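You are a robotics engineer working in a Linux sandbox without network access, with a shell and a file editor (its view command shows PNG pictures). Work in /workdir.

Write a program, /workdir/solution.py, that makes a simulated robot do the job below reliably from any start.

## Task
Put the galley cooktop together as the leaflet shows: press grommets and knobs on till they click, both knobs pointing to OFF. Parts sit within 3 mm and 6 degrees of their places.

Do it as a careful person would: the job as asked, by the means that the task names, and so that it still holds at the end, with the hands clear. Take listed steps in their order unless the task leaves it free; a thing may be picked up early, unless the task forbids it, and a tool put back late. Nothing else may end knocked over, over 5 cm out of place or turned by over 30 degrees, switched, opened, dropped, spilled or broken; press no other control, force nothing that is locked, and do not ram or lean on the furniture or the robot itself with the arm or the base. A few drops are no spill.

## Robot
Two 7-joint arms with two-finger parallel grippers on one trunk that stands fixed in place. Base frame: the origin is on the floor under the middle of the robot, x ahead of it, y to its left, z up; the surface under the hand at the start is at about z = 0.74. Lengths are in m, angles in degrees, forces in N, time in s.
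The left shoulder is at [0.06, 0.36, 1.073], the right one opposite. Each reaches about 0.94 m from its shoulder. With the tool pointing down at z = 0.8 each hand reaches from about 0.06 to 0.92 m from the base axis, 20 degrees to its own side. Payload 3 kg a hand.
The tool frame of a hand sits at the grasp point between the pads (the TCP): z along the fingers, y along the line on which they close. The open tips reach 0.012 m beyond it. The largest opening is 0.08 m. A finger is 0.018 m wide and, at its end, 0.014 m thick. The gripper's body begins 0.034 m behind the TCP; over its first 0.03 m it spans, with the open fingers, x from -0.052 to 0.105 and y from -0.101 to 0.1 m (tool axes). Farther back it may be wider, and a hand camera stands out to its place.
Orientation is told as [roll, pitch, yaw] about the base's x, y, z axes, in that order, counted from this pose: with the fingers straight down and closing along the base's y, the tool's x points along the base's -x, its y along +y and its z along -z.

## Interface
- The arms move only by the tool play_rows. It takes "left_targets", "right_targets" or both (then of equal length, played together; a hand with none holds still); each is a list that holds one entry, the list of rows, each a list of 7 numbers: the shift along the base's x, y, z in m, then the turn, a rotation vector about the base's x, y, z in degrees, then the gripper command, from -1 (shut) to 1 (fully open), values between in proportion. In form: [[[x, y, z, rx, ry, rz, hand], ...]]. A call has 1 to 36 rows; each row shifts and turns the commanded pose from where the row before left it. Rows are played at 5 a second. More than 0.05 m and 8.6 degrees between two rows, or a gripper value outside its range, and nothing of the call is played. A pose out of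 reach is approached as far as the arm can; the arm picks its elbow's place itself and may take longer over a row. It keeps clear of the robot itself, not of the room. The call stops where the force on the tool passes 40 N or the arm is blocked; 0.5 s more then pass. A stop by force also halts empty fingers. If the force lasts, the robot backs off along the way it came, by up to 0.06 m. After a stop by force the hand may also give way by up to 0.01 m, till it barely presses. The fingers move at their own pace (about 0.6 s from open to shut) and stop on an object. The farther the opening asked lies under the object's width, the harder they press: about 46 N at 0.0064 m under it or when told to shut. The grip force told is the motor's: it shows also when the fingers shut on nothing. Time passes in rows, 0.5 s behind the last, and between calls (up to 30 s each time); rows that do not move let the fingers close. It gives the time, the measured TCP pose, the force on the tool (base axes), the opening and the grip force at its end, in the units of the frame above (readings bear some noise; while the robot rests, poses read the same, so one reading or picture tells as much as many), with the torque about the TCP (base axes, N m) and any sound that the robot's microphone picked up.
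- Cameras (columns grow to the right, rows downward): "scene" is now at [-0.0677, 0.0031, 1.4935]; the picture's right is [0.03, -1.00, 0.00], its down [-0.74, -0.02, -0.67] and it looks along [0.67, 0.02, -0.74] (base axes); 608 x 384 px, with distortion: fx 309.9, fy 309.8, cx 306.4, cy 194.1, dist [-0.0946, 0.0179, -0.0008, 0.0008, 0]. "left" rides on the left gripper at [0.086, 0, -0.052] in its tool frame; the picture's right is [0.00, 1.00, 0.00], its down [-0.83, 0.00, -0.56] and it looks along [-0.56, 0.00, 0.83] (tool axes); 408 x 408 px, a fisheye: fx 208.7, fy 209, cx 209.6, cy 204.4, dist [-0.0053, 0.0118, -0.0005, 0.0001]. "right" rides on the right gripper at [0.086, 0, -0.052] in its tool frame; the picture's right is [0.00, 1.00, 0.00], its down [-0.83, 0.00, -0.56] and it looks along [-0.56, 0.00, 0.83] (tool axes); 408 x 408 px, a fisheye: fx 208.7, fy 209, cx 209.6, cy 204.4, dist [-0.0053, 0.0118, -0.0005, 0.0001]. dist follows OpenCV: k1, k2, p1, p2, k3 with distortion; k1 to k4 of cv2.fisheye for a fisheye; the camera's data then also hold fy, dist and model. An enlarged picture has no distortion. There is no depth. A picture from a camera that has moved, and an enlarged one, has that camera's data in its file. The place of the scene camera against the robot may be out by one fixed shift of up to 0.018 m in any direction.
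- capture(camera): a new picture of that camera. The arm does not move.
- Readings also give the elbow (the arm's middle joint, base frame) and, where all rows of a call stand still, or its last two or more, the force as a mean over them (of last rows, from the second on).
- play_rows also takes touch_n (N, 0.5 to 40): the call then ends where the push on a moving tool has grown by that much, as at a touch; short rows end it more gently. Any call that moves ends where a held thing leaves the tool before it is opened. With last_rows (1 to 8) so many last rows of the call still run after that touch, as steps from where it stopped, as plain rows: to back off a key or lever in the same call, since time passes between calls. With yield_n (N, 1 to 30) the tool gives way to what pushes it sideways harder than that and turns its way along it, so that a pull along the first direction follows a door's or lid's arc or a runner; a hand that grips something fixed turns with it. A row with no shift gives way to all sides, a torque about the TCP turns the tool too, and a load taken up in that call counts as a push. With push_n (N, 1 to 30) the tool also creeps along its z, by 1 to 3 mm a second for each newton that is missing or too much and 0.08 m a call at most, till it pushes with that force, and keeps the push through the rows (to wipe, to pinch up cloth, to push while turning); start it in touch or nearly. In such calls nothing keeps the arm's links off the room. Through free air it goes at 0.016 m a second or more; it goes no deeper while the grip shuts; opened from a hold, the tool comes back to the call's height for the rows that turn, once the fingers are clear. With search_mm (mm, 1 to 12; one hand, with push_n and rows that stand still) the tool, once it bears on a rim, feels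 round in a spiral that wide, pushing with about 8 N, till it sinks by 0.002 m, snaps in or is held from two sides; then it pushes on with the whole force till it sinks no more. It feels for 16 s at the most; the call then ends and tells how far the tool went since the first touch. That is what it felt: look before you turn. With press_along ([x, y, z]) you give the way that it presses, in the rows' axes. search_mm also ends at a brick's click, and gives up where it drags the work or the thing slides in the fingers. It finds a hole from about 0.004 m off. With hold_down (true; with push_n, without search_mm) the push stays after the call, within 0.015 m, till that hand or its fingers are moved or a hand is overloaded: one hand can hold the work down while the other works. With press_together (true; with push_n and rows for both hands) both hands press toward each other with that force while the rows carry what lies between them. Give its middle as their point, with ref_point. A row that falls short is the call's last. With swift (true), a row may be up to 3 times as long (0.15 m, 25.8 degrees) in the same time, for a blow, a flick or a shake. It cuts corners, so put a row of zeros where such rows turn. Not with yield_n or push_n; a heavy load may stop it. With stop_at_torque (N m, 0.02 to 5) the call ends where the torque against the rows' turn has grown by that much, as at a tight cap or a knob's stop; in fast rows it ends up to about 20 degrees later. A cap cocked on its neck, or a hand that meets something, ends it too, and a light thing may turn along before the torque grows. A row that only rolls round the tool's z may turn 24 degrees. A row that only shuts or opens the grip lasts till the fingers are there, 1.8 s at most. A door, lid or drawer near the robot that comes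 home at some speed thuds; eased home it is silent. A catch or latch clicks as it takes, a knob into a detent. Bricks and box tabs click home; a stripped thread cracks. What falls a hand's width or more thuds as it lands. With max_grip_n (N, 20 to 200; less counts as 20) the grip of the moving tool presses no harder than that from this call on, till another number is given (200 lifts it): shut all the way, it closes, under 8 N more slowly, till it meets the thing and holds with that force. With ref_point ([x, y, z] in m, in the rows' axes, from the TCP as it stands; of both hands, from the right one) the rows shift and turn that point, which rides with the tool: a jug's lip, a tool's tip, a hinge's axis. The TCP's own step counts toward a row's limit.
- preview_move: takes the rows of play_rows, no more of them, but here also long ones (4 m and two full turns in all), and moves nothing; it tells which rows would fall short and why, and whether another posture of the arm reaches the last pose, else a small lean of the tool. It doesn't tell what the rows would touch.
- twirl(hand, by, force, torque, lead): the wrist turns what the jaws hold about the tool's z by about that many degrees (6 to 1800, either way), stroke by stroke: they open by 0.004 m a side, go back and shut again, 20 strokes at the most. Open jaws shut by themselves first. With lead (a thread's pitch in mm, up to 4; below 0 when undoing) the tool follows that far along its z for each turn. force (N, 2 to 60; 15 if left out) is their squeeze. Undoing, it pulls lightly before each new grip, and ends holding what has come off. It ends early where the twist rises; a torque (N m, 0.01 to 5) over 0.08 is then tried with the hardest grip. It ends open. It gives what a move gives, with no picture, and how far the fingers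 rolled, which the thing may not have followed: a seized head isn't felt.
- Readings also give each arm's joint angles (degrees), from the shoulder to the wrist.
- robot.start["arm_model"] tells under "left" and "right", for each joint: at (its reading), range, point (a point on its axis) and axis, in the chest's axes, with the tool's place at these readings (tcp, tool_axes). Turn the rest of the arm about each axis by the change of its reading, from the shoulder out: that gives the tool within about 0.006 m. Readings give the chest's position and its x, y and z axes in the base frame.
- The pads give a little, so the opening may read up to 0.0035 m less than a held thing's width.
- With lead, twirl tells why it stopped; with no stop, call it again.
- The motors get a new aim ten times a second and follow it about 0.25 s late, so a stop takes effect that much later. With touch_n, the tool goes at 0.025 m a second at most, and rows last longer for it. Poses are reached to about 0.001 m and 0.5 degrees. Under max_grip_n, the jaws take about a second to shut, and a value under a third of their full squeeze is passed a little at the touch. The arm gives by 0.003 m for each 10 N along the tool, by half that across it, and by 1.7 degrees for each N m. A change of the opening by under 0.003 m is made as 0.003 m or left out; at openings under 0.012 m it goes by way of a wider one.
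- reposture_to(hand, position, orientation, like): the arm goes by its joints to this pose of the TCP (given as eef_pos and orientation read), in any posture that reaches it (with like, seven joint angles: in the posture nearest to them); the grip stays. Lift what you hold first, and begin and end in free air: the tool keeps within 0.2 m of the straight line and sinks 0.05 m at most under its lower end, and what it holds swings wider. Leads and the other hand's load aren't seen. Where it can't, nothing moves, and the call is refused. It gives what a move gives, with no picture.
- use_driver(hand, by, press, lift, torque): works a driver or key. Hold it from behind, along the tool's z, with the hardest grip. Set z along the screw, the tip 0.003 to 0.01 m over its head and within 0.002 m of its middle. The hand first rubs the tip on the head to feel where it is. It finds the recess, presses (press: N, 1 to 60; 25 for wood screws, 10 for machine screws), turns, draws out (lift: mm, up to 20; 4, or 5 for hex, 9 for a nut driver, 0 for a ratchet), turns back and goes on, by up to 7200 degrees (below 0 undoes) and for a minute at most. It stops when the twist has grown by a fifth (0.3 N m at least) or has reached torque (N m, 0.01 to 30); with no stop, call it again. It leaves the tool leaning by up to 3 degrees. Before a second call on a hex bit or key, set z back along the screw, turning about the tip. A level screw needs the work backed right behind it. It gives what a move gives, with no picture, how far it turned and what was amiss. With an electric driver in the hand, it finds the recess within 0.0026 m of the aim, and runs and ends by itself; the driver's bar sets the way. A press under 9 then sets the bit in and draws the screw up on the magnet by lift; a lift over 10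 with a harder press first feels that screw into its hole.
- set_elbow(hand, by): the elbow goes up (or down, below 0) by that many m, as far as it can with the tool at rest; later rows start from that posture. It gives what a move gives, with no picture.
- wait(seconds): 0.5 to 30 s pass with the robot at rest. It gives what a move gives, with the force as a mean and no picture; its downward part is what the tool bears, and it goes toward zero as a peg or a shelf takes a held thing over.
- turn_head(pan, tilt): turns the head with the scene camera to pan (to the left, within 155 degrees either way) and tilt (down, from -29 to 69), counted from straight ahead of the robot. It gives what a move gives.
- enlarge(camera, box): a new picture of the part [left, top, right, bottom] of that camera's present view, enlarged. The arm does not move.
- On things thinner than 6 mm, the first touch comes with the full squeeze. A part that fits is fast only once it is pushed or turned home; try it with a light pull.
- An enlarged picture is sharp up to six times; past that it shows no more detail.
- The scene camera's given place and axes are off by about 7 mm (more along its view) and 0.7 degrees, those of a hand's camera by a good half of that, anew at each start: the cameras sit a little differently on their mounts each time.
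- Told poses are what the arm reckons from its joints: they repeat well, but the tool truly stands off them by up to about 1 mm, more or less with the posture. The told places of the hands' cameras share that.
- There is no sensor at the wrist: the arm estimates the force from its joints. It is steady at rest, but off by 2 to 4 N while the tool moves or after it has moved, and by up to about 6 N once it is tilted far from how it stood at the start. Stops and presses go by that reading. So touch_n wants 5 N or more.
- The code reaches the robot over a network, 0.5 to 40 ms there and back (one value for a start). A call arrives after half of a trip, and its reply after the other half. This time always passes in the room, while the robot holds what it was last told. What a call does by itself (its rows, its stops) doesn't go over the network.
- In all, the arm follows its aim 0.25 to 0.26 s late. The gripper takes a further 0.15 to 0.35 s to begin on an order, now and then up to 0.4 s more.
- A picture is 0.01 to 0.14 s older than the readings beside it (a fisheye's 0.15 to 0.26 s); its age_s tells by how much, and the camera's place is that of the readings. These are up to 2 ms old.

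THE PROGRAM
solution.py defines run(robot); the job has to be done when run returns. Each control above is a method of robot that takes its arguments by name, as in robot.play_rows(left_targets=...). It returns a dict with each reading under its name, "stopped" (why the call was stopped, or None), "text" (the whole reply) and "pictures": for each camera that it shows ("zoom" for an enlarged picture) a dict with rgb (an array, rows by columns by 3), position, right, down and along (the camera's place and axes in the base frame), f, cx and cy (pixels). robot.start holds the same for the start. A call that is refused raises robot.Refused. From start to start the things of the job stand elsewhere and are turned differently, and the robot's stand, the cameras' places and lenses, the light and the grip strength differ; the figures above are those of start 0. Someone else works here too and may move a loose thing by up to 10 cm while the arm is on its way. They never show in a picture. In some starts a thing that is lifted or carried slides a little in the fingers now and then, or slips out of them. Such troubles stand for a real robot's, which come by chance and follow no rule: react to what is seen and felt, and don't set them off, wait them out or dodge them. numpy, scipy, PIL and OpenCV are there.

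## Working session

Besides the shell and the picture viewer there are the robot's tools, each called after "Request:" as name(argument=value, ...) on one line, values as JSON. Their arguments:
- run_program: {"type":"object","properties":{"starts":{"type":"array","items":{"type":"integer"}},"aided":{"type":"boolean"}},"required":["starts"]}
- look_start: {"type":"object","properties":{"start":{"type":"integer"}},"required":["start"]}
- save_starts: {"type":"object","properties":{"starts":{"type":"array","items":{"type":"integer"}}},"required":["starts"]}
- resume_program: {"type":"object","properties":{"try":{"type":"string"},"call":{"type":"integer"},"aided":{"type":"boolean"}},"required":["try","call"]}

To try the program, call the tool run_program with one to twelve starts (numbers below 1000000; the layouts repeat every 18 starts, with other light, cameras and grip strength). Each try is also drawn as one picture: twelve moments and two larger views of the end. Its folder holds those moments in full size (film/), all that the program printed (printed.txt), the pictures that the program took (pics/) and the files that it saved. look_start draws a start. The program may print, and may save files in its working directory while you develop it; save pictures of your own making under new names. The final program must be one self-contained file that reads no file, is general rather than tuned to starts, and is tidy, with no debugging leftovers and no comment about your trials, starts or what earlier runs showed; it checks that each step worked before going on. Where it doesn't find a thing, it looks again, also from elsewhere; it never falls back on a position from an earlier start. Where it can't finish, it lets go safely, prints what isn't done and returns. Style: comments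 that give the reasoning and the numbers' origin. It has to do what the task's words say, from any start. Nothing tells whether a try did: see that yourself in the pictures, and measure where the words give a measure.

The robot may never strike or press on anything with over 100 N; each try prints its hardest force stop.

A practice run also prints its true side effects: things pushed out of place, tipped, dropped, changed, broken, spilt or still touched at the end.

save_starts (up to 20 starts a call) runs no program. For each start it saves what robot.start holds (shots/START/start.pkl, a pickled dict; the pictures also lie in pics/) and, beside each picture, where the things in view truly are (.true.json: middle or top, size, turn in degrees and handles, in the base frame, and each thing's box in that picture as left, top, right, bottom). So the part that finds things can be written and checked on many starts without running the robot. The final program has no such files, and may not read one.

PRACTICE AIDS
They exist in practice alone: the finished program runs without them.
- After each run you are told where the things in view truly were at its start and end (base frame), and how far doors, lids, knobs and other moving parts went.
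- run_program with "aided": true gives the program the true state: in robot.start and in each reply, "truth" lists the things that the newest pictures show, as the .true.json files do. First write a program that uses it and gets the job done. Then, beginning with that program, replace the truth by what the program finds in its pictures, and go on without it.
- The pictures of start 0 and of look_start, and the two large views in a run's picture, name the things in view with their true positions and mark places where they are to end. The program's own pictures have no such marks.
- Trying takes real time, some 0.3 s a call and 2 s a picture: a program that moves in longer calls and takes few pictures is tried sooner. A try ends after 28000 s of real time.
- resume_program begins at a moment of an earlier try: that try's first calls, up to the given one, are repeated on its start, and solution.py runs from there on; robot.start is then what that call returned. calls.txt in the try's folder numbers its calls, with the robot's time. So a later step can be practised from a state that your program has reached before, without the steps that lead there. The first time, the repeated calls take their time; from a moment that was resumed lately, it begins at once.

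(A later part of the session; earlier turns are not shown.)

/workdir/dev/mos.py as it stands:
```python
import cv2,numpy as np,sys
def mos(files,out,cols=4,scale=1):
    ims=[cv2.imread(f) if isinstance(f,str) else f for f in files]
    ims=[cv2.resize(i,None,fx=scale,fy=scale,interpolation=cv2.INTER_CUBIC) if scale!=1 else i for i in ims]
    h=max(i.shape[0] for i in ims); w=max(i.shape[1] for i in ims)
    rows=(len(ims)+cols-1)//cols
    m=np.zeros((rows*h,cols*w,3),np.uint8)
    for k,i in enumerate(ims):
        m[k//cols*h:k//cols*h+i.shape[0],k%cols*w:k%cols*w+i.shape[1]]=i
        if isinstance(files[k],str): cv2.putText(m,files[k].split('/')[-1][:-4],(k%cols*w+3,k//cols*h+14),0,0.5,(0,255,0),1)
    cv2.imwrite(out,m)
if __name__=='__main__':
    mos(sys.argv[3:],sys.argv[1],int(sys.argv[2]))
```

Request:
run_program(starts=[1,5,9,11,12,17], aided=true)

```text
start 1: the program ran to its end; ended at 23 s after 26 calls; force stops 0; side effects: none; picture: runs/007_start1/film.png
truly, at the start (base frame, m): pan support middle [0.334, 0.491, 0.772], turned -94.0 degrees; pan support middle [0.553, 0.446, 0.772], turned 112.0 degrees; large burner crown middle [0.601, -0.137, 0.75], turned -148.0 degrees; large burner disc middle [0.492, -0.119, 0.756], turned 4.0 degrees; small burner crown middle [0.418, -0.123, 0.759], turned -75.0 degrees; small burner disc middle [0.425, -0.195, 0.756], turned -90.0 degrees; knob bezel middle [0.248, 0.045, 0.751], turned -91.0 degrees; knob bezel middle [0.355, -0.19, 0.753], turned -90.0 degrees; rubber grommet middle [0.257, -0.293, 0.758], turned -8.0 degrees; rubber grommet middle [0.322, -0.07, 0.758], turned 159.0 degrees; rubber grommet middle [0.44, -0.308, 0.748], turned 89.0 degrees; rubber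 grommet middle [0.574, -0.229, 0.758], turned -121.0 degrees; cooktop knob middle [0.272, -0.118, 0.762], turned -159.0 degrees; cooktop knob middle [0.247, -0.238, 0.759], turned 125.0 degrees; galley cooktop leaflet middle [0.763, 0.137, 0.873], turned -88.0 degrees; cooktop body middle [0.41, 0.13, 0.783], turned -90.0 degrees
truly, at the end (base frame, m): pan support middle [0.334, 0.491, 0.772], turned -94.0 degrees; pan support middle [0.553, 0.446, 0.772], turned 112.0 degrees; large burner crown middle [0.601, -0.137, 0.75], turned -148.0 degrees; large burner disc middle [0.492, -0.119, 0.756], turned 4.0 degrees; small burner crown middle [0.418, -0.123, 0.759], turned -75.0 degrees; small burner disc middle [0.425, -0.195, 0.756], turned -90.0 degrees; knob bezel middle [0.248, 0.045, 0.751], turned -91.0 degrees; knob bezel middle [0.355, -0.19, 0.753], turned -90.0 degrees; rubber grommet middle [0.257, -0.293, 0.758], turned -8.0 degrees; rubber grommet middle [0.322, -0.07, 0.758], turned 159.0 degrees; rubber grommet middle [0.44, -0.308, 0.748], turned 89.0 degrees; rubber grommet middle [0.574, -0.229, 0.758], turned -121.0 degrees; cooktop knob middle [0.272, -0.118, 0.762], turned -159.0 degrees; cooktop knob middle [0.247, -0.238, 0.759], turned 125.0 degrees; cooktop body middle [0.41, 0.13, 0.783], turned -90.0 degrees; cooktop kit board middle [0.42, 0.13, 0.75], turned -90.0 degrees
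clock: 3.9
left_eef_pos: [0.3605, 0.7201, 1.1007]
left_orientation: [0.0, 0.0, 0.0]
left_contact_force: [1.1, 0.1, 0.2]
left_moment: [-0.22, 0.19, 0.1]
left_gripper_width: 0.0799
left_grasp_force: 0.1
left_joint angles: [-19.3, -17.0, -28.6, 130.4, -8.9, 64.9, -43.0]
left_elbow: [0.0251, 0.39, 1.396]
right_eef_pos: [0.3606, -0.7195, 1.1]
right_orientation: [0.0, 0.0, 0.0]
right_contact_force: [0.5, -0.1, 0.2]
right_moment: [-0.14, -0.05, 0.03]
right_gripper_width: 0.0799
right_grasp_force: 0.1
right_joint angles: [-14.1, -17.9, -33.2, 130.4, -10.7, 65.1, -41.5]
right_elbow: [0.0187, -0.396, 1.3949]
left joints allow a turn about the tool's z of: [200.0, -170.0]
right joints allow a turn about the tool's z of: [170.0, -200.0]
chest position: [0.0001, 0.0, 1.073]
chest axes: [[1.0, 0.0, 0.0], [0.0, 1.0, 0.0], [0.0, 0.0, 1.0]]
head pan, tilt: [16.0, 56.0]
-33.2, 130.4, -10.7, 65.1, -41.5]
right_elbow: [0.0187, -0.396, 1.3949]
chest position: [0.0001, 0.0, 1.073]
chest axes: [[1.0, 0.0, 0.0], [0.0, 1.0, 0.0], [0.0, 0.0, 1.0]]
head pan, tilt: [4.1, 53.0] dict_keys([])
survey 23.675472259521484
[60.0, -300.0]
right 0 [0.3901 0.0706 0.9505] [19.6, 9.9, 33.3, 127.2, -7.7, 44.8, 57.9] 10.1 None []
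[150.0, -210.0]
right 90 [0.3902 0.0709 0.9504] [11.2, 11.2, 41.8, 127.0, -10.4, 45.3, -30.1] 11.6 None []
[240.0, -120.0]
right 180 [0.3902 0.0706 0.9509] [-1.6, 14.2, 55.0, 126.9, -16.7, 46.0, -115.9] 13.2 None []
[280.0, -130.0]
left 0 [0.3896 0.1898 0.9506] [9.1, -20.4, 19.8, 159.2, 10.3, 40.6, 19.8] 19.5 None []
[190.0, -220.0]
left -90 [0.3901 0.19   0.9503] [23.5, -19.3, 4.1, 159.3, 2.0, 40.0, -64.2] 21.0 None []
[100.0, -310.0]
left -180 [0.39   0.1897 0.9502] [37.5, -19.7, -11.0, 159.4, -5.9, 39.9, -148.3] 22.6 None []
all 85.20394325256348

start 5: the program ran to its end; ended at 23 s after 26 calls; force stops 0; side effects: none; picture: runs/007_start5/film.png
truly, at the start (base frame, m): pan support middle [0.519, 0.386, 0.772], turned 154.0 degrees; pan support middle [0.73, 0.351, 0.772], turned 169.0 degrees; large burner crown middle [0.748, -0.332, 0.759], turned 61.0 degrees; large burner disc middle [0.735, -0.226, 0.756], turned -123.0 degrees; small burner crown middle [0.574, -0.362, 0.753], turned -27.0 degrees; small burner disc middle [0.625, -0.245, 0.756], turned -90.0 degrees; knob bezel middle [0.565, -0.125, 0.753], turned -4.0 degrees; knob bezel middle [0.554, -0.211, 0.753], turned 73.0 degrees; rubber grommet middle [0.654, -0.333, 0.758], turned 56.0 degrees; rubber grommet middle [0.551, -0.292, 0.758], turned 77.0 degrees; rubber grommet middle [0.613, -0.184, 0.758], turned -45.0 degrees; rubber grommet middle [0.83, -0.167, 0.748], turned 65.0 degrees; cooktop knob middle [0.472, -0.258, 0.762], turned -94.0 degrees; cooktop knob middle [0.447, -0.334, 0.759], turned -127.0 degrees; cooktop body middle [0.61, 0.08, 0.783], turned -90.0 degrees; cooktop kit board middle [0.62, 0.08, 0.75], turned -90.0 degrees
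truly, at the end (base frame, m): pan support middle [0.519, 0.386, 0.772], turned 154.0 degrees; pan support middle [0.73, 0.351, 0.772], turned 169.0 degrees; large burner crown middle [0.748, -0.332, 0.759], turned 61.0 degrees; large burner disc middle [0.735, -0.226, 0.756], turned -123.0 degrees; small burner crown middle [0.574, -0.362, 0.753], turned -27.0 degrees; small burner disc middle [0.625, -0.245, 0.756], turned -90.0 degrees; knob bezel middle [0.565, -0.125, 0.753], turned -4.0 degrees; knob bezel middle [0.554, -0.211, 0.753], turned 73.0 degrees; rubber grommet middle [0.654, -0.333, 0.758], turned 56.0 degrees; rubber grommet middle [0.551, -0.292, 0.758], turned 77.0 degrees; rubber grommet middle [0.613, -0.184, 0.758], turned -45.0 degrees; rubber grommet middle [0.83, -0.167, 0.748], turned 65.0 degrees; cooktop knob middle [0.472, -0.258, 0.762], turned -94.0 degrees; cooktop knob middle [0.447, -0.334, 0.759], turned -127.0 degrees; cooktop body middle [0.61, 0.08, 0.783], turned -90.0 degrees; cooktop kit board middle [0.62, 0.08, 0.75], turned -90.0 degrees
clock: 3.9
left_eef_pos: [0.3603, 0.7191, 1.0997]
left_orientation: [0.0, 0.0, 0.0]
left_contact_force: [0.4, 0.5, -0.6]
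left_moment: [-0.05, -0.2, 0.0]
left_gripper_width: 0.08
left_grasp_force: 0.0
left_joint angles: [-16.5, -17.6, -31.1, 130.5, -9.9, 64.9, -42.2]
left_elbow: [0.021, 0.393, 1.3959]
right_eef_pos: [0.3602, -0.7202, 1.0996]
right_orientation: [0.0, 0.0, 0.0]
right_contact_force: [0.3, 1.7, 0.1]
right_moment: [-0.14, -0.1, 0.14]
right_gripper_width: 0.08
right_grasp_force: 0.0
right_joint angles: [-17.5, -17.3, -30.3, 130.5, -9.5, 64.8, -42.6]
right_elbow: [0.0229, -0.3921, 1.3959]
left joints allow a turn about the tool's z of: [200.0, -170.0]
right joints allow a turn about the tool's z of: [170.0, -200.0]
chest position: [-0.0, -0.0001, 1.0729]
chest axes: [[1.0, 0.0, 0.0], [0.0, 1.0, 0.0], [0.0, 0.0, 1.0]]
head pan, tilt: [6.4, 49.7]
.3, 130.5, -9.5, 64.8, -42.6]
right_elbow: [0.0229, -0.3921, 1.3959]
chest position: [-0.0, -0.0001, 1.0729]
chest axes: [[1.0, 0.0, 0.0], [0.0, 1.0, 0.0], [0.0, 0.0, 1.0]]
head pan, tilt: [4.1, 52.9] dict_keys([])
survey 24.679935216903687
[80.0, -270.0]
right 0 [0.5894 0.0195 0.9507] [20.2, 26.0, 17.3, 102.3, -9.3, 53.2, 41.4] 9.6 None []
[170.0, -180.0]
right 90 [0.5895 0.0184 0.9499] [8.2, 28.5, 31.0, 102.1, -17.8, 54.3, -43.7] 11.2 None []
[260.0, -90.0]
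right 180 [0.5902 0.0196 0.9503] [-3.5, 33.7, 45.4, 101.0, -28.0, 57.3, -127.4] 12.8 None []
[240.0, -100.0]
left 0 [0.5897 0.1411 0.9496] [12.6, 13.1, 10.2, 120.9, -3.1, 46.3, 24.7] 20.2 None []
[150.0, -190.0]
left -90 [0.5898 0.1407 0.9501] [3.3, 13.7, 19.7, 120.7, -6.4, 46.6, -63.4] 21.8 None []
[60.0, -280.0]
left -180 [0.5893 0.1412 0.9498] [-6.7, 14.6, 30.0, 121.0, -10.2, 46.5, -150.3] 23.4 None []
all 85.51728463172913

start 9: the program ran to its end; ended at 22 s after 26 calls; force stops 0; side effects: none; picture: runs/007_start9/film.png
truly, at the start (base frame, m): pan support middle [0.573, 0.517, 0.768], turned -131.0 degrees; pan support middle [0.765, 0.446, 0.772], turned -128.0 degrees; large burner crown middle [0.769, -0.119, 0.759], turned 3.0 degrees; large burner disc middle [0.826, -0.285, 0.756], turned -33.0 degrees; small burner crown middle [0.678, -0.117, 0.759], turned 37.0 degrees; small burner disc middle [0.675, -0.195, 0.756], turned -90.0 degrees; knob bezel middle [0.605, -0.105, 0.753], turned -90.0 degrees; knob bezel middle [0.605, -0.19, 0.753], turned -90.0 degrees; rubber grommet middle [0.65, -0.284, 0.758], turned -157.0 degrees; rubber grommet middle [0.522, -0.309, 0.749], turned -53.0 degrees; rubber grommet middle [0.553, -0.234, 0.757], turned 10.0 degrees; rubber grommet middle [0.832, -0.162, 0.758], turned -90.0 degrees; cooktop knob middle [0.523, -0.089, 0.762], turned 93.0 degrees; cooktop knob middle [0.494, -0.202, 0.758], turned 25.0 degrees; cooktop body middle [0.66, 0.13, 0.783], turned -90.0 degrees; cooktop kit board middle [0.67, 0.13, 0.75], turned -90.0 degrees
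truly, at the end (base frame, m): pan support middle [0.573, 0.517, 0.768], turned -131.0 degrees; pan support middle [0.765, 0.446, 0.772], turned -128.0 degrees; large burner crown middle [0.769, -0.119, 0.759], turned 3.0 degrees; large burner disc middle [0.826, -0.285, 0.756], turned -33.0 degrees; small burner crown middle [0.678, -0.117, 0.759], turned 37.0 degrees; small burner disc middle [0.675, -0.195, 0.756], turned -90.0 degrees; knob bezel middle [0.605, -0.105, 0.753], turned -90.0 degrees; knob bezel middle [0.605, -0.19, 0.753], turned -90.0 degrees; rubber grommet middle [0.65, -0.284, 0.758], turned -157.0 degrees; rubber grommet middle [0.522, -0.309, 0.749], turned -53.0 degrees; rubber grommet middle [0.553, -0.234, 0.757], turned 10.0 degrees; rubber grommet middle [0.832, -0.162, 0.758], turned -90.0 degrees; cooktop knob middle [0.523, -0.089, 0.762], turned 93.0 degrees; cooktop knob middle [0.494, -0.202, 0.758], turned 25.0 degrees; cooktop body middle [0.66, 0.13, 0.783], turned -90.0 degrees; cooktop kit board middle [0.67, 0.13, 0.75], turned -90.0 degrees
clock: 3.3
left_eef_pos: [0.3596, 0.7202, 1.1008]
left_orientation: [-0.1, 0.0, -0.2]
left_contact_force: [-1.1, 1.0, 1.9]
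left_moment: [-0.07, -0.15, 0.16]
left_gripper_width: 0.0799
left_grasp_force: 0.0
left_joint angles: [-6.5, -19.7, -40.1, 130.1, -13.8, 65.9, -39.3]
left_elbow: [0.007, 0.4078, 1.3919]
right_eef_pos: [0.3599, -0.7198, 1.1002]
right_orientation: [0.1, 0.0, 0.0]
right_contact_force: [1.2, -0.7, 1.9]
right_moment: [0.11, 0.1, 0.1]
right_gripper_width: 0.0799
right_grasp_force: 0.0
right_joint angles: [-17.4, -17.3, -30.4, 130.4, -9.5, 65.0, -42.5]
right_elbow: [0.0228, -0.3921, 1.396]
left joints allow a turn about the tool's z of: [200.0, -160.0]
right joints allow a turn about the tool's z of: [170.0, -200.0]
chest position: [-0.0002, -0.0, 1.0729]
chest axes: [[1.0, 0.0, 0.0001], [0.0, 1.0, -0.0001], [-0.0001, 0.0001, 1.0]]
head pan, tilt: [12.7, 48.6]
, 130.3, -9.6, 65.1, -42.5]
right_elbow: [0.0228, -0.3921, 1.396]
chest position: [-0.0001, -0.0001, 1.0729]
chest axes: [[1.0, 0.0, 0.0], [0.0, 1.0, 0.0], [0.0, 0.0, 1.0]]
head pan, tilt: [4.0, 53.0] dict_keys([])
survey 18.635145664215088
[90.0, -270.0]
right 0 [0.6402 0.0714 0.9512] [25.4, 38.8, 15.0, 80.9, -10.6, 61.8, 42.2] 9.1 None []
[180.0, -180.0]
right 90 [0.6412 0.0698 0.9505] [15.1, 41.6, 29.1, 80.5, -21.4, 63.4, -42.4] 10.7 None []
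[270.0, -90.0]
right 180 [0.6416 0.0703 0.9506] [6.2, 46.3, 42.5, 79.6, -32.6, 66.4, -127.0] 12.3 None []
[230.0, -110.0]
left 0 [0.6395 0.1887 0.9514] [19.6, 17.4, -3.3, 113.9, 1.3, 48.7, 15.4] 19.1 None []
[140.0, -200.0]
left -90 [0.6401 0.1891 0.951 ] [8.3, 17.8, 8.5, 113.7, -3.7, 48.8, -71.1] 20.8 None []
[50.0, -290.0]
left -180 [0.6398 0.1893 0.9513] [-0.9, 18.3, 18.3, 113.7, -7.7, 49.1, -158.8] 22.4 None []
all 77.81162738800049

start 11: the program ran to its end; ended at 22 s after 26 calls; force stops 0; side effects: none; picture: runs/007_start11/film.png
truly, at the start (base frame, m): pan support middle [0.309, 0.377, 0.772], turned -66.0 degrees; pan support middle [0.569, 0.424, 0.772], turned -47.0 degrees; large burner crown middle [0.581, -0.02, 0.759], turned 176.0 degrees; large burner disc middle [0.501, -0.182, 0.756], turned -119.0 degrees; small burner crown middle [0.425, -0.155, 0.759], turned -90.0 degrees; small burner disc middle [0.425, -0.245, 0.756], turned -90.0 degrees; knob bezel middle [0.425, -0.352, 0.752], turned 142.0 degrees; knob bezel middle [0.355, -0.24, 0.753], turned -90.0 degrees; rubber grommet middle [0.278, -0.339, 0.758], turned 8.0 degrees; rubber grommet middle [0.339, -0.371, 0.748], turned -169.0 degrees; rubber grommet middle [0.234, -0.288, 0.748], turned -97.0 degrees; rubber grommet middle [0.57, -0.174, 0.758], turned -104.0 degrees; cooktop knob middle [0.243, -0.204, 0.758], turned -72.0 degrees; cooktop knob middle [0.344, -0.138, 0.762], turned 86.0 degrees; galley cooktop leaflet middle [0.743, 0.056, 0.873], turned -89.0 degrees; cooktop body middle [0.41, 0.08, 0.783], turned -90.0 degrees
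truly, at the end (base frame, m): pan support middle [0.309, 0.377, 0.772], turned -66.0 degrees; pan support middle [0.569, 0.424, 0.772], turned -47.0 degrees; large burner crown middle [0.581, -0.02, 0.759], turned 176.0 degrees; large burner disc middle [0.501, -0.182, 0.756], turned -119.0 degrees; small burner crown middle [0.425, -0.155, 0.759], turned -90.0 degrees; small burner disc middle [0.425, -0.245, 0.756], turned -90.0 degrees; knob bezel middle [0.425, -0.352, 0.752], turned 142.0 degrees; knob bezel middle [0.355, -0.24, 0.753], turned -90.0 degrees; rubber grommet middle [0.278, -0.339, 0.758], turned 8.0 degrees; rubber grommet middle [0.339, -0.371, 0.748], turned -169.0 degrees; rubber grommet middle [0.234, -0.288, 0.748], turned -97.0 degrees; rubber grommet middle [0.57, -0.174, 0.758], turned -104.0 degrees; cooktop knob middle [0.243, -0.204, 0.758], turned -72.0 degrees; cooktop knob middle [0.344, -0.138, 0.762], turned 86.0 degrees; cooktop body middle [0.41, 0.08, 0.783], turned -90.0 degrees; cooktop kit board middle [0.42, 0.08, 0.75], turned -90.0 degrees
clock: 3.5
left_eef_pos: [0.36, 0.7198, 1.0991]
left_orientation: [-0.1, 0.1, 0.0]
left_contact_force: [1.3, 2.2, -2.4]
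left_moment: [-0.3, 0.25, -0.24]
left_gripper_width: 0.0799
left_grasp_force: 0.1
left_joint angles: [-7.1, -19.4, -39.6, 130.2, -13.4, 65.7, -39.4]
left_elbow: [0.009, 0.407, 1.3919]
right_eef_pos: [0.36, -0.7198, 1.1003]
right_orientation: [0.0, 0.0, 0.1]
right_contact_force: [1.3, -1.1, 1.0]
right_moment: [0.31, 0.29, -0.01]
right_gripper_width: 0.0799
right_grasp_force: 0.0
right_joint angles: [-26.6, -16.0, -21.9, 130.5, -6.5, 64.7, -45.0]
right_elbow: [0.034, -0.3811, 1.3979]
left joints allow a turn about the tool's z of: [200.0, -160.0]
right joints allow a turn about the tool's z of: [170.0, -200.0]
chest position: [-0.0001, 0.0, 1.073]
chest axes: [[1.0, 0.0001, 0.0], [-0.0001, 1.0, 0.0], [0.0, 0.0, 1.0]]
head pan, tilt: [7.5, 55.9]
-21.9, 130.5, -6.6, 64.6, -44.9]
right_elbow: [0.034, -0.3811, 1.3979]
chest position: [-0.0001, 0.0, 1.073]
chest axes: [[1.0, 0.0, 0.0], [0.0, 1.0, 0.0], [0.0, 0.0, 1.0]]
head pan, tilt: [4.0, 53.0] dict_keys([])
survey 22.48953342437744
[60.0, -300.0]
right 0 [0.39   0.02   0.9495] [2.4, 3.6, 46.6, 135.2, -4.0, 42.5, 51.8] 8.9 None []
[150.0, -210.0]
right 90 [0.3905 0.0199 0.9493] [-0.5, 3.9, 49.5, 135.1, -4.3, 42.5, -38.0] 10.5 None []
[240.0, -120.0]
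right 180 [0.3905 0.0196 0.9495] [-10.5, 4.9, 59.5, 135.2, -6.4, 42.5, -126.4] 12.1 None []
[250.0, -130.0]
left 0 [0.3898 0.1403 0.9508] [20.3, -15.2, 14.0, 154.8, 5.5, 40.2, 29.6] 18.4 None []
[160.0, -220.0]
left -90 [0.3899 0.1402 0.9502] [31.8, -14.7, 1.9, 154.8, 0.9, 40.0, -57.0] 20.1 None []
[70.0, -310.0]
left -180 [0.3897 0.1399 0.9504] [43.1, -14.9, -9.8, 154.9, -4.1, 39.9, -143.5] 21.6 None []
all 81.39900803565979

start 12: the program ran to its end; ended at 24 s after 26 calls; force stops 0; side effects: none; picture: runs/007_start12/film.png
truly, at the start (base frame, m): pan support middle [0.589, 0.359, 0.772], turned -91.0 degrees; pan support middle [0.756, 0.327, 0.772], turned 20.0 degrees; large burner crown middle [0.785, -0.253, 0.759], turned 92.0 degrees; large burner disc middle [0.846, -0.342, 0.753], turned 155.0 degrees; small burner crown middle [0.689, -0.209, 0.759], turned 147.0 degrees; small burner disc middle [0.675, -0.295, 0.756], turned -90.0 degrees; knob bezel middle [0.602, -0.224, 0.753], turned -73.0 degrees; knob bezel middle [0.605, -0.29, 0.753], turned -90.0 degrees; rubber grommet middle [0.505, -0.41, 0.749], turned 17.0 degrees; rubber grommet middle [0.633, -0.41, 0.749], turned 45.0 degrees; rubber grommet middle [0.706, -0.397, 0.758], turned -156.0 degrees; cooktop knob middle [0.494, -0.15, 0.758], turned 95.0 degrees; cooktop knob middle [0.535, -0.29, 0.762], turned -125.0 degrees; cooktop body middle [0.66, 0.03, 0.783], turned -90.0 degrees; cooktop kit board middle [0.67, 0.03, 0.75], turned -90.0 degrees
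truly, at the end (base frame, m): pan support middle [0.589, 0.359, 0.772], turned -91.0 degrees; pan support middle [0.756, 0.327, 0.772], turned 20.0 degrees; large burner crown middle [0.785, -0.253, 0.759], turned 92.0 degrees; large burner disc middle [0.846, -0.342, 0.753], turned 155.0 degrees; small burner crown middle [0.689, -0.209, 0.759], turned 147.0 degrees; small burner disc middle [0.675, -0.295, 0.756], turned -90.0 degrees; knob bezel middle [0.602, -0.224, 0.753], turned -73.0 degrees; knob bezel middle [0.605, -0.29, 0.753], turned -90.0 degrees; rubber grommet middle [0.505, -0.41, 0.749], turned 17.0 degrees; rubber grommet middle [0.633, -0.41, 0.749], turned 45.0 degrees; rubber grommet middle [0.706, -0.397, 0.758], turned -156.0 degrees; cooktop knob middle [0.494, -0.15, 0.758], turned 95.0 degrees; cooktop knob middle [0.535, -0.29, 0.762], turned -125.0 degrees; cooktop body middle [0.66, 0.03, 0.783], turned -90.0 degrees; cooktop kit board middle [0.67, 0.03, 0.75], turned -90.0 degrees; galley cooktop leaflet middle [0.968, 0.013, 0.873], turned -92.0 degrees
clock: 3.5
left_eef_pos: [0.3597, 0.7201, 1.0995]
left_orientation: [-0.2, 0.0, 0.0]
left_contact_force: [-0.7, 0.1, 0.2]
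left_moment: [0.09, -0.17, -0.1]
left_gripper_width: 0.08
left_grasp_force: 0.0
left_joint angles: [7.1, -24.9, -51.6, 129.8, -20.8, 67.8, -33.6]
left_elbow: [-0.0179, 0.4351, 1.3808]
right_eef_pos: [0.36, -0.719, 1.1002]
right_orientation: [0.1, 0.0, 0.0]
right_contact_force: [-0.3, 0.5, 0.2]
right_moment: [0.04, 0.1, 0.06]
right_gripper_width: 0.08
right_grasp_force: 0.1
right_joint angles: [-15.8, -17.6, -31.7, 130.4, -10.0, 65.2, -42.1]
right_elbow: [0.02, -0.3938, 1.3949]
left joints allow a turn about the tool's z of: [200.0, -160.0]
right joints allow a turn about the tool's z of: [170.0, -200.0]
chest position: [0.0002, 0.0001, 1.0729]
chest axes: [[1.0, 0.0, -0.0001], [0.0, 1.0, -0.0001], [0.0001, 0.0001, 1.0]]
head pan, tilt: [-2.1, 45.3]
7, 130.5, -10.1, 65.1, -41.9]
right_elbow: [0.02, -0.3938, 1.3949]
chest position: [0.0001, -0.0001, 1.0729]
chest axes: [[1.0, 0.0, 0.0], [0.0, 1.0, 0.0], [0.0, 0.0, 1.0]]
head pan, tilt: [4.0, 53.0] dict_keys([])
survey 21.916474103927612
[90.0, -270.0]
right 0 [ 0.6396 -0.0292  0.9489] [19.8, 28.2, 11.4, 98.1, -6.5, 54.4, 33.7] 9.1 None []
[180.0, -180.0]
right 90 [ 0.6401 -0.0299  0.9498] [7.6, 30.2, 25.6, 97.9, -15.4, 55.4, -51.3] 10.8 None []
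[270.0, -90.0]
right 180 [ 0.64   -0.0302  0.9499] [-4.5, 34.5, 40.4, 97.3, -25.5, 57.7, -135.6] 12.3 None []
[240.0, -120.0]
left 0 [0.6403 0.0912 0.9506] [37.3, 23.6, -13.7, 105.3, 6.9, 51.8, 20.4] 20.2 None []
[150.0, -210.0]
left -90 [0.6407 0.0897 0.9492] [23.9, 23.2, 1.2, 105.4, -0.4, 51.2, -64.9] 22.6 None []
[60.0, -300.0]
left -180 [0.6415 0.0902 0.9502] [12.5, 23.8, 13.7, 105.1, -7.0, 51.8, -150.9] 24.2 None []
all 88.74680280685425

start 17: the program ran to its end; ended at 20 s after 26 calls; force stops 0; side effects: none; picture: runs/007_start17/film.png
truly, at the start (base frame, m): pan support middle [0.344, 0.428, 0.772], turned -177.0 degrees; pan support middle [0.535, 0.404, 0.772], turned 122.0 degrees; large burner crown middle [0.598, -0.212, 0.754], turned 158.0 degrees; large burner disc middle [0.584, -0.075, 0.756], turned 2.0 degrees; small burner crown middle [0.425, -0.155, 0.759], turned -90.0 degrees; small burner disc middle [0.425, -0.245, 0.756], turned -90.0 degrees; knob bezel middle [0.356, -0.354, 0.752], turned -3.0 degrees; knob bezel middle [0.25, -0.353, 0.75], turned 25.0 degrees; rubber grommet middle [0.305, -0.315, 0.759], turned -90.0 degrees; rubber grommet middle [0.365, -0.202, 0.758], turned -91.0 degrees; rubber grommet middle [0.449, -0.369, 0.748], turned 155.0 degrees; rubber grommet middle [0.562, -0.338, 0.758], turned -8.0 degrees; cooktop knob middle [0.244, 0.096, 0.758], turned -88.0 degrees; cooktop knob middle [0.274, -0.25, 0.762], turned -116.0 degrees; galley cooktop leaflet middle [0.763, 0.154, 0.873], turned -82.0 degrees; cooktop body middle [0.41, 0.08, 0.783], turned -90.0 degrees
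truly, at the end (base frame, m): pan support middle [0.344, 0.428, 0.772], turned -177.0 degrees; pan support middle [0.535, 0.404, 0.772], turned 122.0 degrees; large burner crown middle [0.598, -0.212, 0.754], turned 158.0 degrees; large burner disc middle [0.584, -0.075, 0.756], turned 2.0 degrees; small burner crown middle [0.425, -0.155, 0.759], turned -90.0 degrees; small burner disc middle [0.425, -0.245, 0.756], turned -90.0 degrees; knob bezel middle [0.356, -0.354, 0.752], turned -3.0 degrees; knob bezel middle [0.25, -0.353, 0.75], turned 25.0 degrees; rubber grommet middle [0.305, -0.315, 0.759], turned -90.0 degrees; rubber grommet middle [0.365, -0.202, 0.758], turned -91.0 degrees; rubber grommet middle [0.449, -0.369, 0.748], turned 155.0 degrees; rubber grommet middle [0.562, -0.338, 0.758], turned -8.0 degrees; cooktop knob middle [0.244, 0.096, 0.758], turned -88.0 degrees; cooktop knob middle [0.274, -0.25, 0.762], turned -116.0 degrees; cooktop body middle [0.41, 0.08, 0.783], turned -90.0 degrees; cooktop kit board middle [0.42, 0.08, 0.75], turned -90.0 degrees
clock: 2.9
left_eef_pos: [0.359, 0.7209, 1.0996]
left_orientation: [-0.1, 0.0, 0.0]
left_contact_force: [-0.9, -0.7, 0.4]
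left_moment: [-0.07, -0.24, 0.07]
left_gripper_width: 0.08
left_grasp_force: 0.0
left_joint angles: [-15.4, -17.6, -32.3, 130.3, -10.2, 65.1, -42.2]
left_elbow: [0.0198, 0.3949, 1.395]
right_eef_pos: [0.3596, -0.7202, 1.1004]
right_orientation: [0.1, 0.0, 0.0]
right_contact_force: [-0.2, -0.2, -1.6]
right_moment: [-0.09, 0.0, 0.07]
right_gripper_width: 0.08
right_grasp_force: 0.0
right_joint angles: [-12.4, -18.3, -34.9, 130.3, -11.3, 65.4, -41.2]
right_elbow: [0.0161, -0.3988, 1.394]
left joints allow a turn about the tool's z of: [200.0, -170.0]
right joints allow a turn about the tool's z of: [170.0, -200.0]
chest position: [-0.0001, 0.0, 1.0731]
chest axes: [[1.0, 0.0001, 0.0], [-0.0001, 1.0, 0.0], [0.0, 0.0, 1.0]]
head pan, tilt: [6.0, 55.2]
.8, 130.3, -11.4, 65.3, -41.0]
right_elbow: [0.0151, -0.3979, 1.3939]
chest position: [-0.0001, 0.0, 1.0731]
chest axes: [[1.0, 0.0, 0.0], [0.0, 1.0, 0.0], [0.0, 0.0, 1.0]]
head pan, tilt: [4.1, 53.0] dict_keys([])
survey 18.741786241531372
[60.0, -260.0]
right 0 [0.3894 0.0199 0.9497] [18.5, 2.7, 30.6, 135.3, -2.2, 42.4, 50.6] 8.0 None []
[150.0, -170.0]
right 90 [0.3902 0.0196 0.9502] [16.2, 2.8, 32.8, 135.2, -2.2, 42.5, -39.5] 9.5 None []
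[240.0, -80.0]
right 180 [0.3901 0.0198 0.95  ] [13.8, 3.0, 35.3, 135.2, -2.7, 42.5, -129.1] 11.0 None []
[250.0, -130.0]
left 0 [0.3889 0.1406 0.9501] [13.0, -15.9, 21.7, 155.0, 8.9, 40.3, 27.2] 17.2 None []
[160.0, -220.0]
left -90 [0.3895 0.1405 0.9506] [25.5, -15.0, 8.6, 155.0, 3.5, 39.9, -58.9] 18.8 None []
[70.0, -310.0]
left -180 [0.3896 0.1406 0.9508] [37.3, -14.9, -3.9, 155.0, -1.5, 39.8, -145.3] 20.3 None []
all 77.56706833839417
```

```bash
cd /workdir; ls -lat runs | head; cat runs/*_start9/printed.txt | cut -c1-200
```

```text
total 52
drwxr-xr-x  4 agent agent 4096 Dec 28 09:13 007_start12
drwxr-xr-x  4 agent agent 4096 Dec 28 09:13 007_start17
drwxr-xr-x  4 agent agent 4096 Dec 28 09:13 007_start1
drwxr-xr-x  4 agent agent 4096 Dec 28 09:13 007_start5
drwxr-xr-x  4 agent agent 4096 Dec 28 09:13 007_start11
drwxr-xr-x  4 agent agent 4096 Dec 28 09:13 007_start9
drwxr-xr-x 13 agent agent 4096 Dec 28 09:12 .
drwxr-xr-x  4 agent agent 4096 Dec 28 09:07 006_start3
drwxr-xr-x  4 agent agent 4096 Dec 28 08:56 005_start3
clock: 3.3
left_eef_pos: [0.3596, 0.7202, 1.1008]
left_orientation: [-0.1, 0.0, -0.2]
left_contact_force: [-1.1, 1.0, 1.9]
left_moment: [-0.07, -0.15, 0.16]
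left_gripper_width: 0.0799
left_grasp_force: 0.0
left_joint angles: [-6.5, -19.7, -40.1, 130.1, -13.8, 65.9, -39.3]
left_elbow: [0.007, 0.4078, 1.3919]
right_eef_pos: [0.3599, -0.7198, 1.1002]
right_orientation: [0.1, 0.0, 0.0]
right_contact_force: [1.2, -0.7, 1.9]
right_moment: [0.11, 0.1, 0.1]
right_gripper_width: 0.0799
right_grasp_force: 0.0
right_joint angles: [-17.4, -17.3, -30.4, 130.4, -9.5, 65.0, -42.5]
right_elbow: [0.0228, -0.3921, 1.396]
left joints allow a turn about the tool's z of: [200.0, -160.0]
right joints allow a turn about the tool's z of: [170.0, -200.0]
chest position: [-0.0002, -0.0, 1.0729]
chest axes: [[1.0, 0.0, 0.0001], [0.0, 1.0, -0.0001], [-0.0001, 0.0001, 1.0]]
head pan, tilt: [12.7, 48.6]
, 130.3, -9.6, 65.1, -42.5]
right_elbow: [0.0228, -0.3921, 1.396]
chest position: [-0.0001, -0.0001, 1.0729]
chest axes: [[1.0, 0.0, 0.0], [0.0, 1.0, 0.0], [0.0, 0.0, 1.0]]
head pan, tilt: [4.0, 53.0] dict_keys([])
survey 18.635145664215088
[90.0, -270.0]
right 0 [0.6402 0.0714 0.9512] [25.4, 38.8, 15.0, 80.9, -10.6, 61.8, 42.2] 9.1 None []
[180.0, -180.0]
right 90 [0.6412 0.0698 0.9505] [15.1, 41.6, 29.1, 80.5, -21.4, 63.4, -42.4] 10.7 None []
[270.0, -90.0]
right 180 [0.6416 0.0703 0.9506] [6.2, 46.3, 42.5, 79.6, -32.6, 66.4, -127.0] 12.3 None []
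[230.0, -110.0]
left 0 [0.6395 0.1887 0.9514] [19.6, 17.4, -3.3, 113.9, 1.3, 48.7, 15.4] 19.1 None []
[140.0, -200.0]
left -90 [0.6401 0.1891 0.951 ] [8.3, 17.8, 8.5, 113.7, -3.7, 48.8, -71.1] 20.8 None []
[50.0, -290.0]
left -180 [0.6398 0.1893 0.9513] [-0.9, 18.3, 18.3, 113.7, -7.7, 49.1, -158.8] 22.4 None []
all 77.81162738800049
```

```bash
cd /workdir; python3 - <<'E'
import pickle,sys
sys.path.insert(0,'dev')
from mos import mos
ims=[]
for s in (11,12):
    d=pickle.load(open(f'runs/007_start{s}/data.pkl','rb'))
    ims+=[t['rgb'][...,::-1] for t in d['tiles'][::-1]]
    print([round(t['f']) for t in d['tiles']])
mos(ims,'dev/m.png',3)
ims=[]
for s in (11,12):
    d=pickle.load(open(f'runs/007_start{s}/data.pkl','rb'))
    ims+=[t['rgb'][...,::-1] for t in d['right']+d['left']]
mos(ims,'dev/m2.png',4)
E
```

```text
[1025, 1058, 971, 1215, 1271, 1156]
[1214, 1300, 1214, 1391, 1484, 1396]
```

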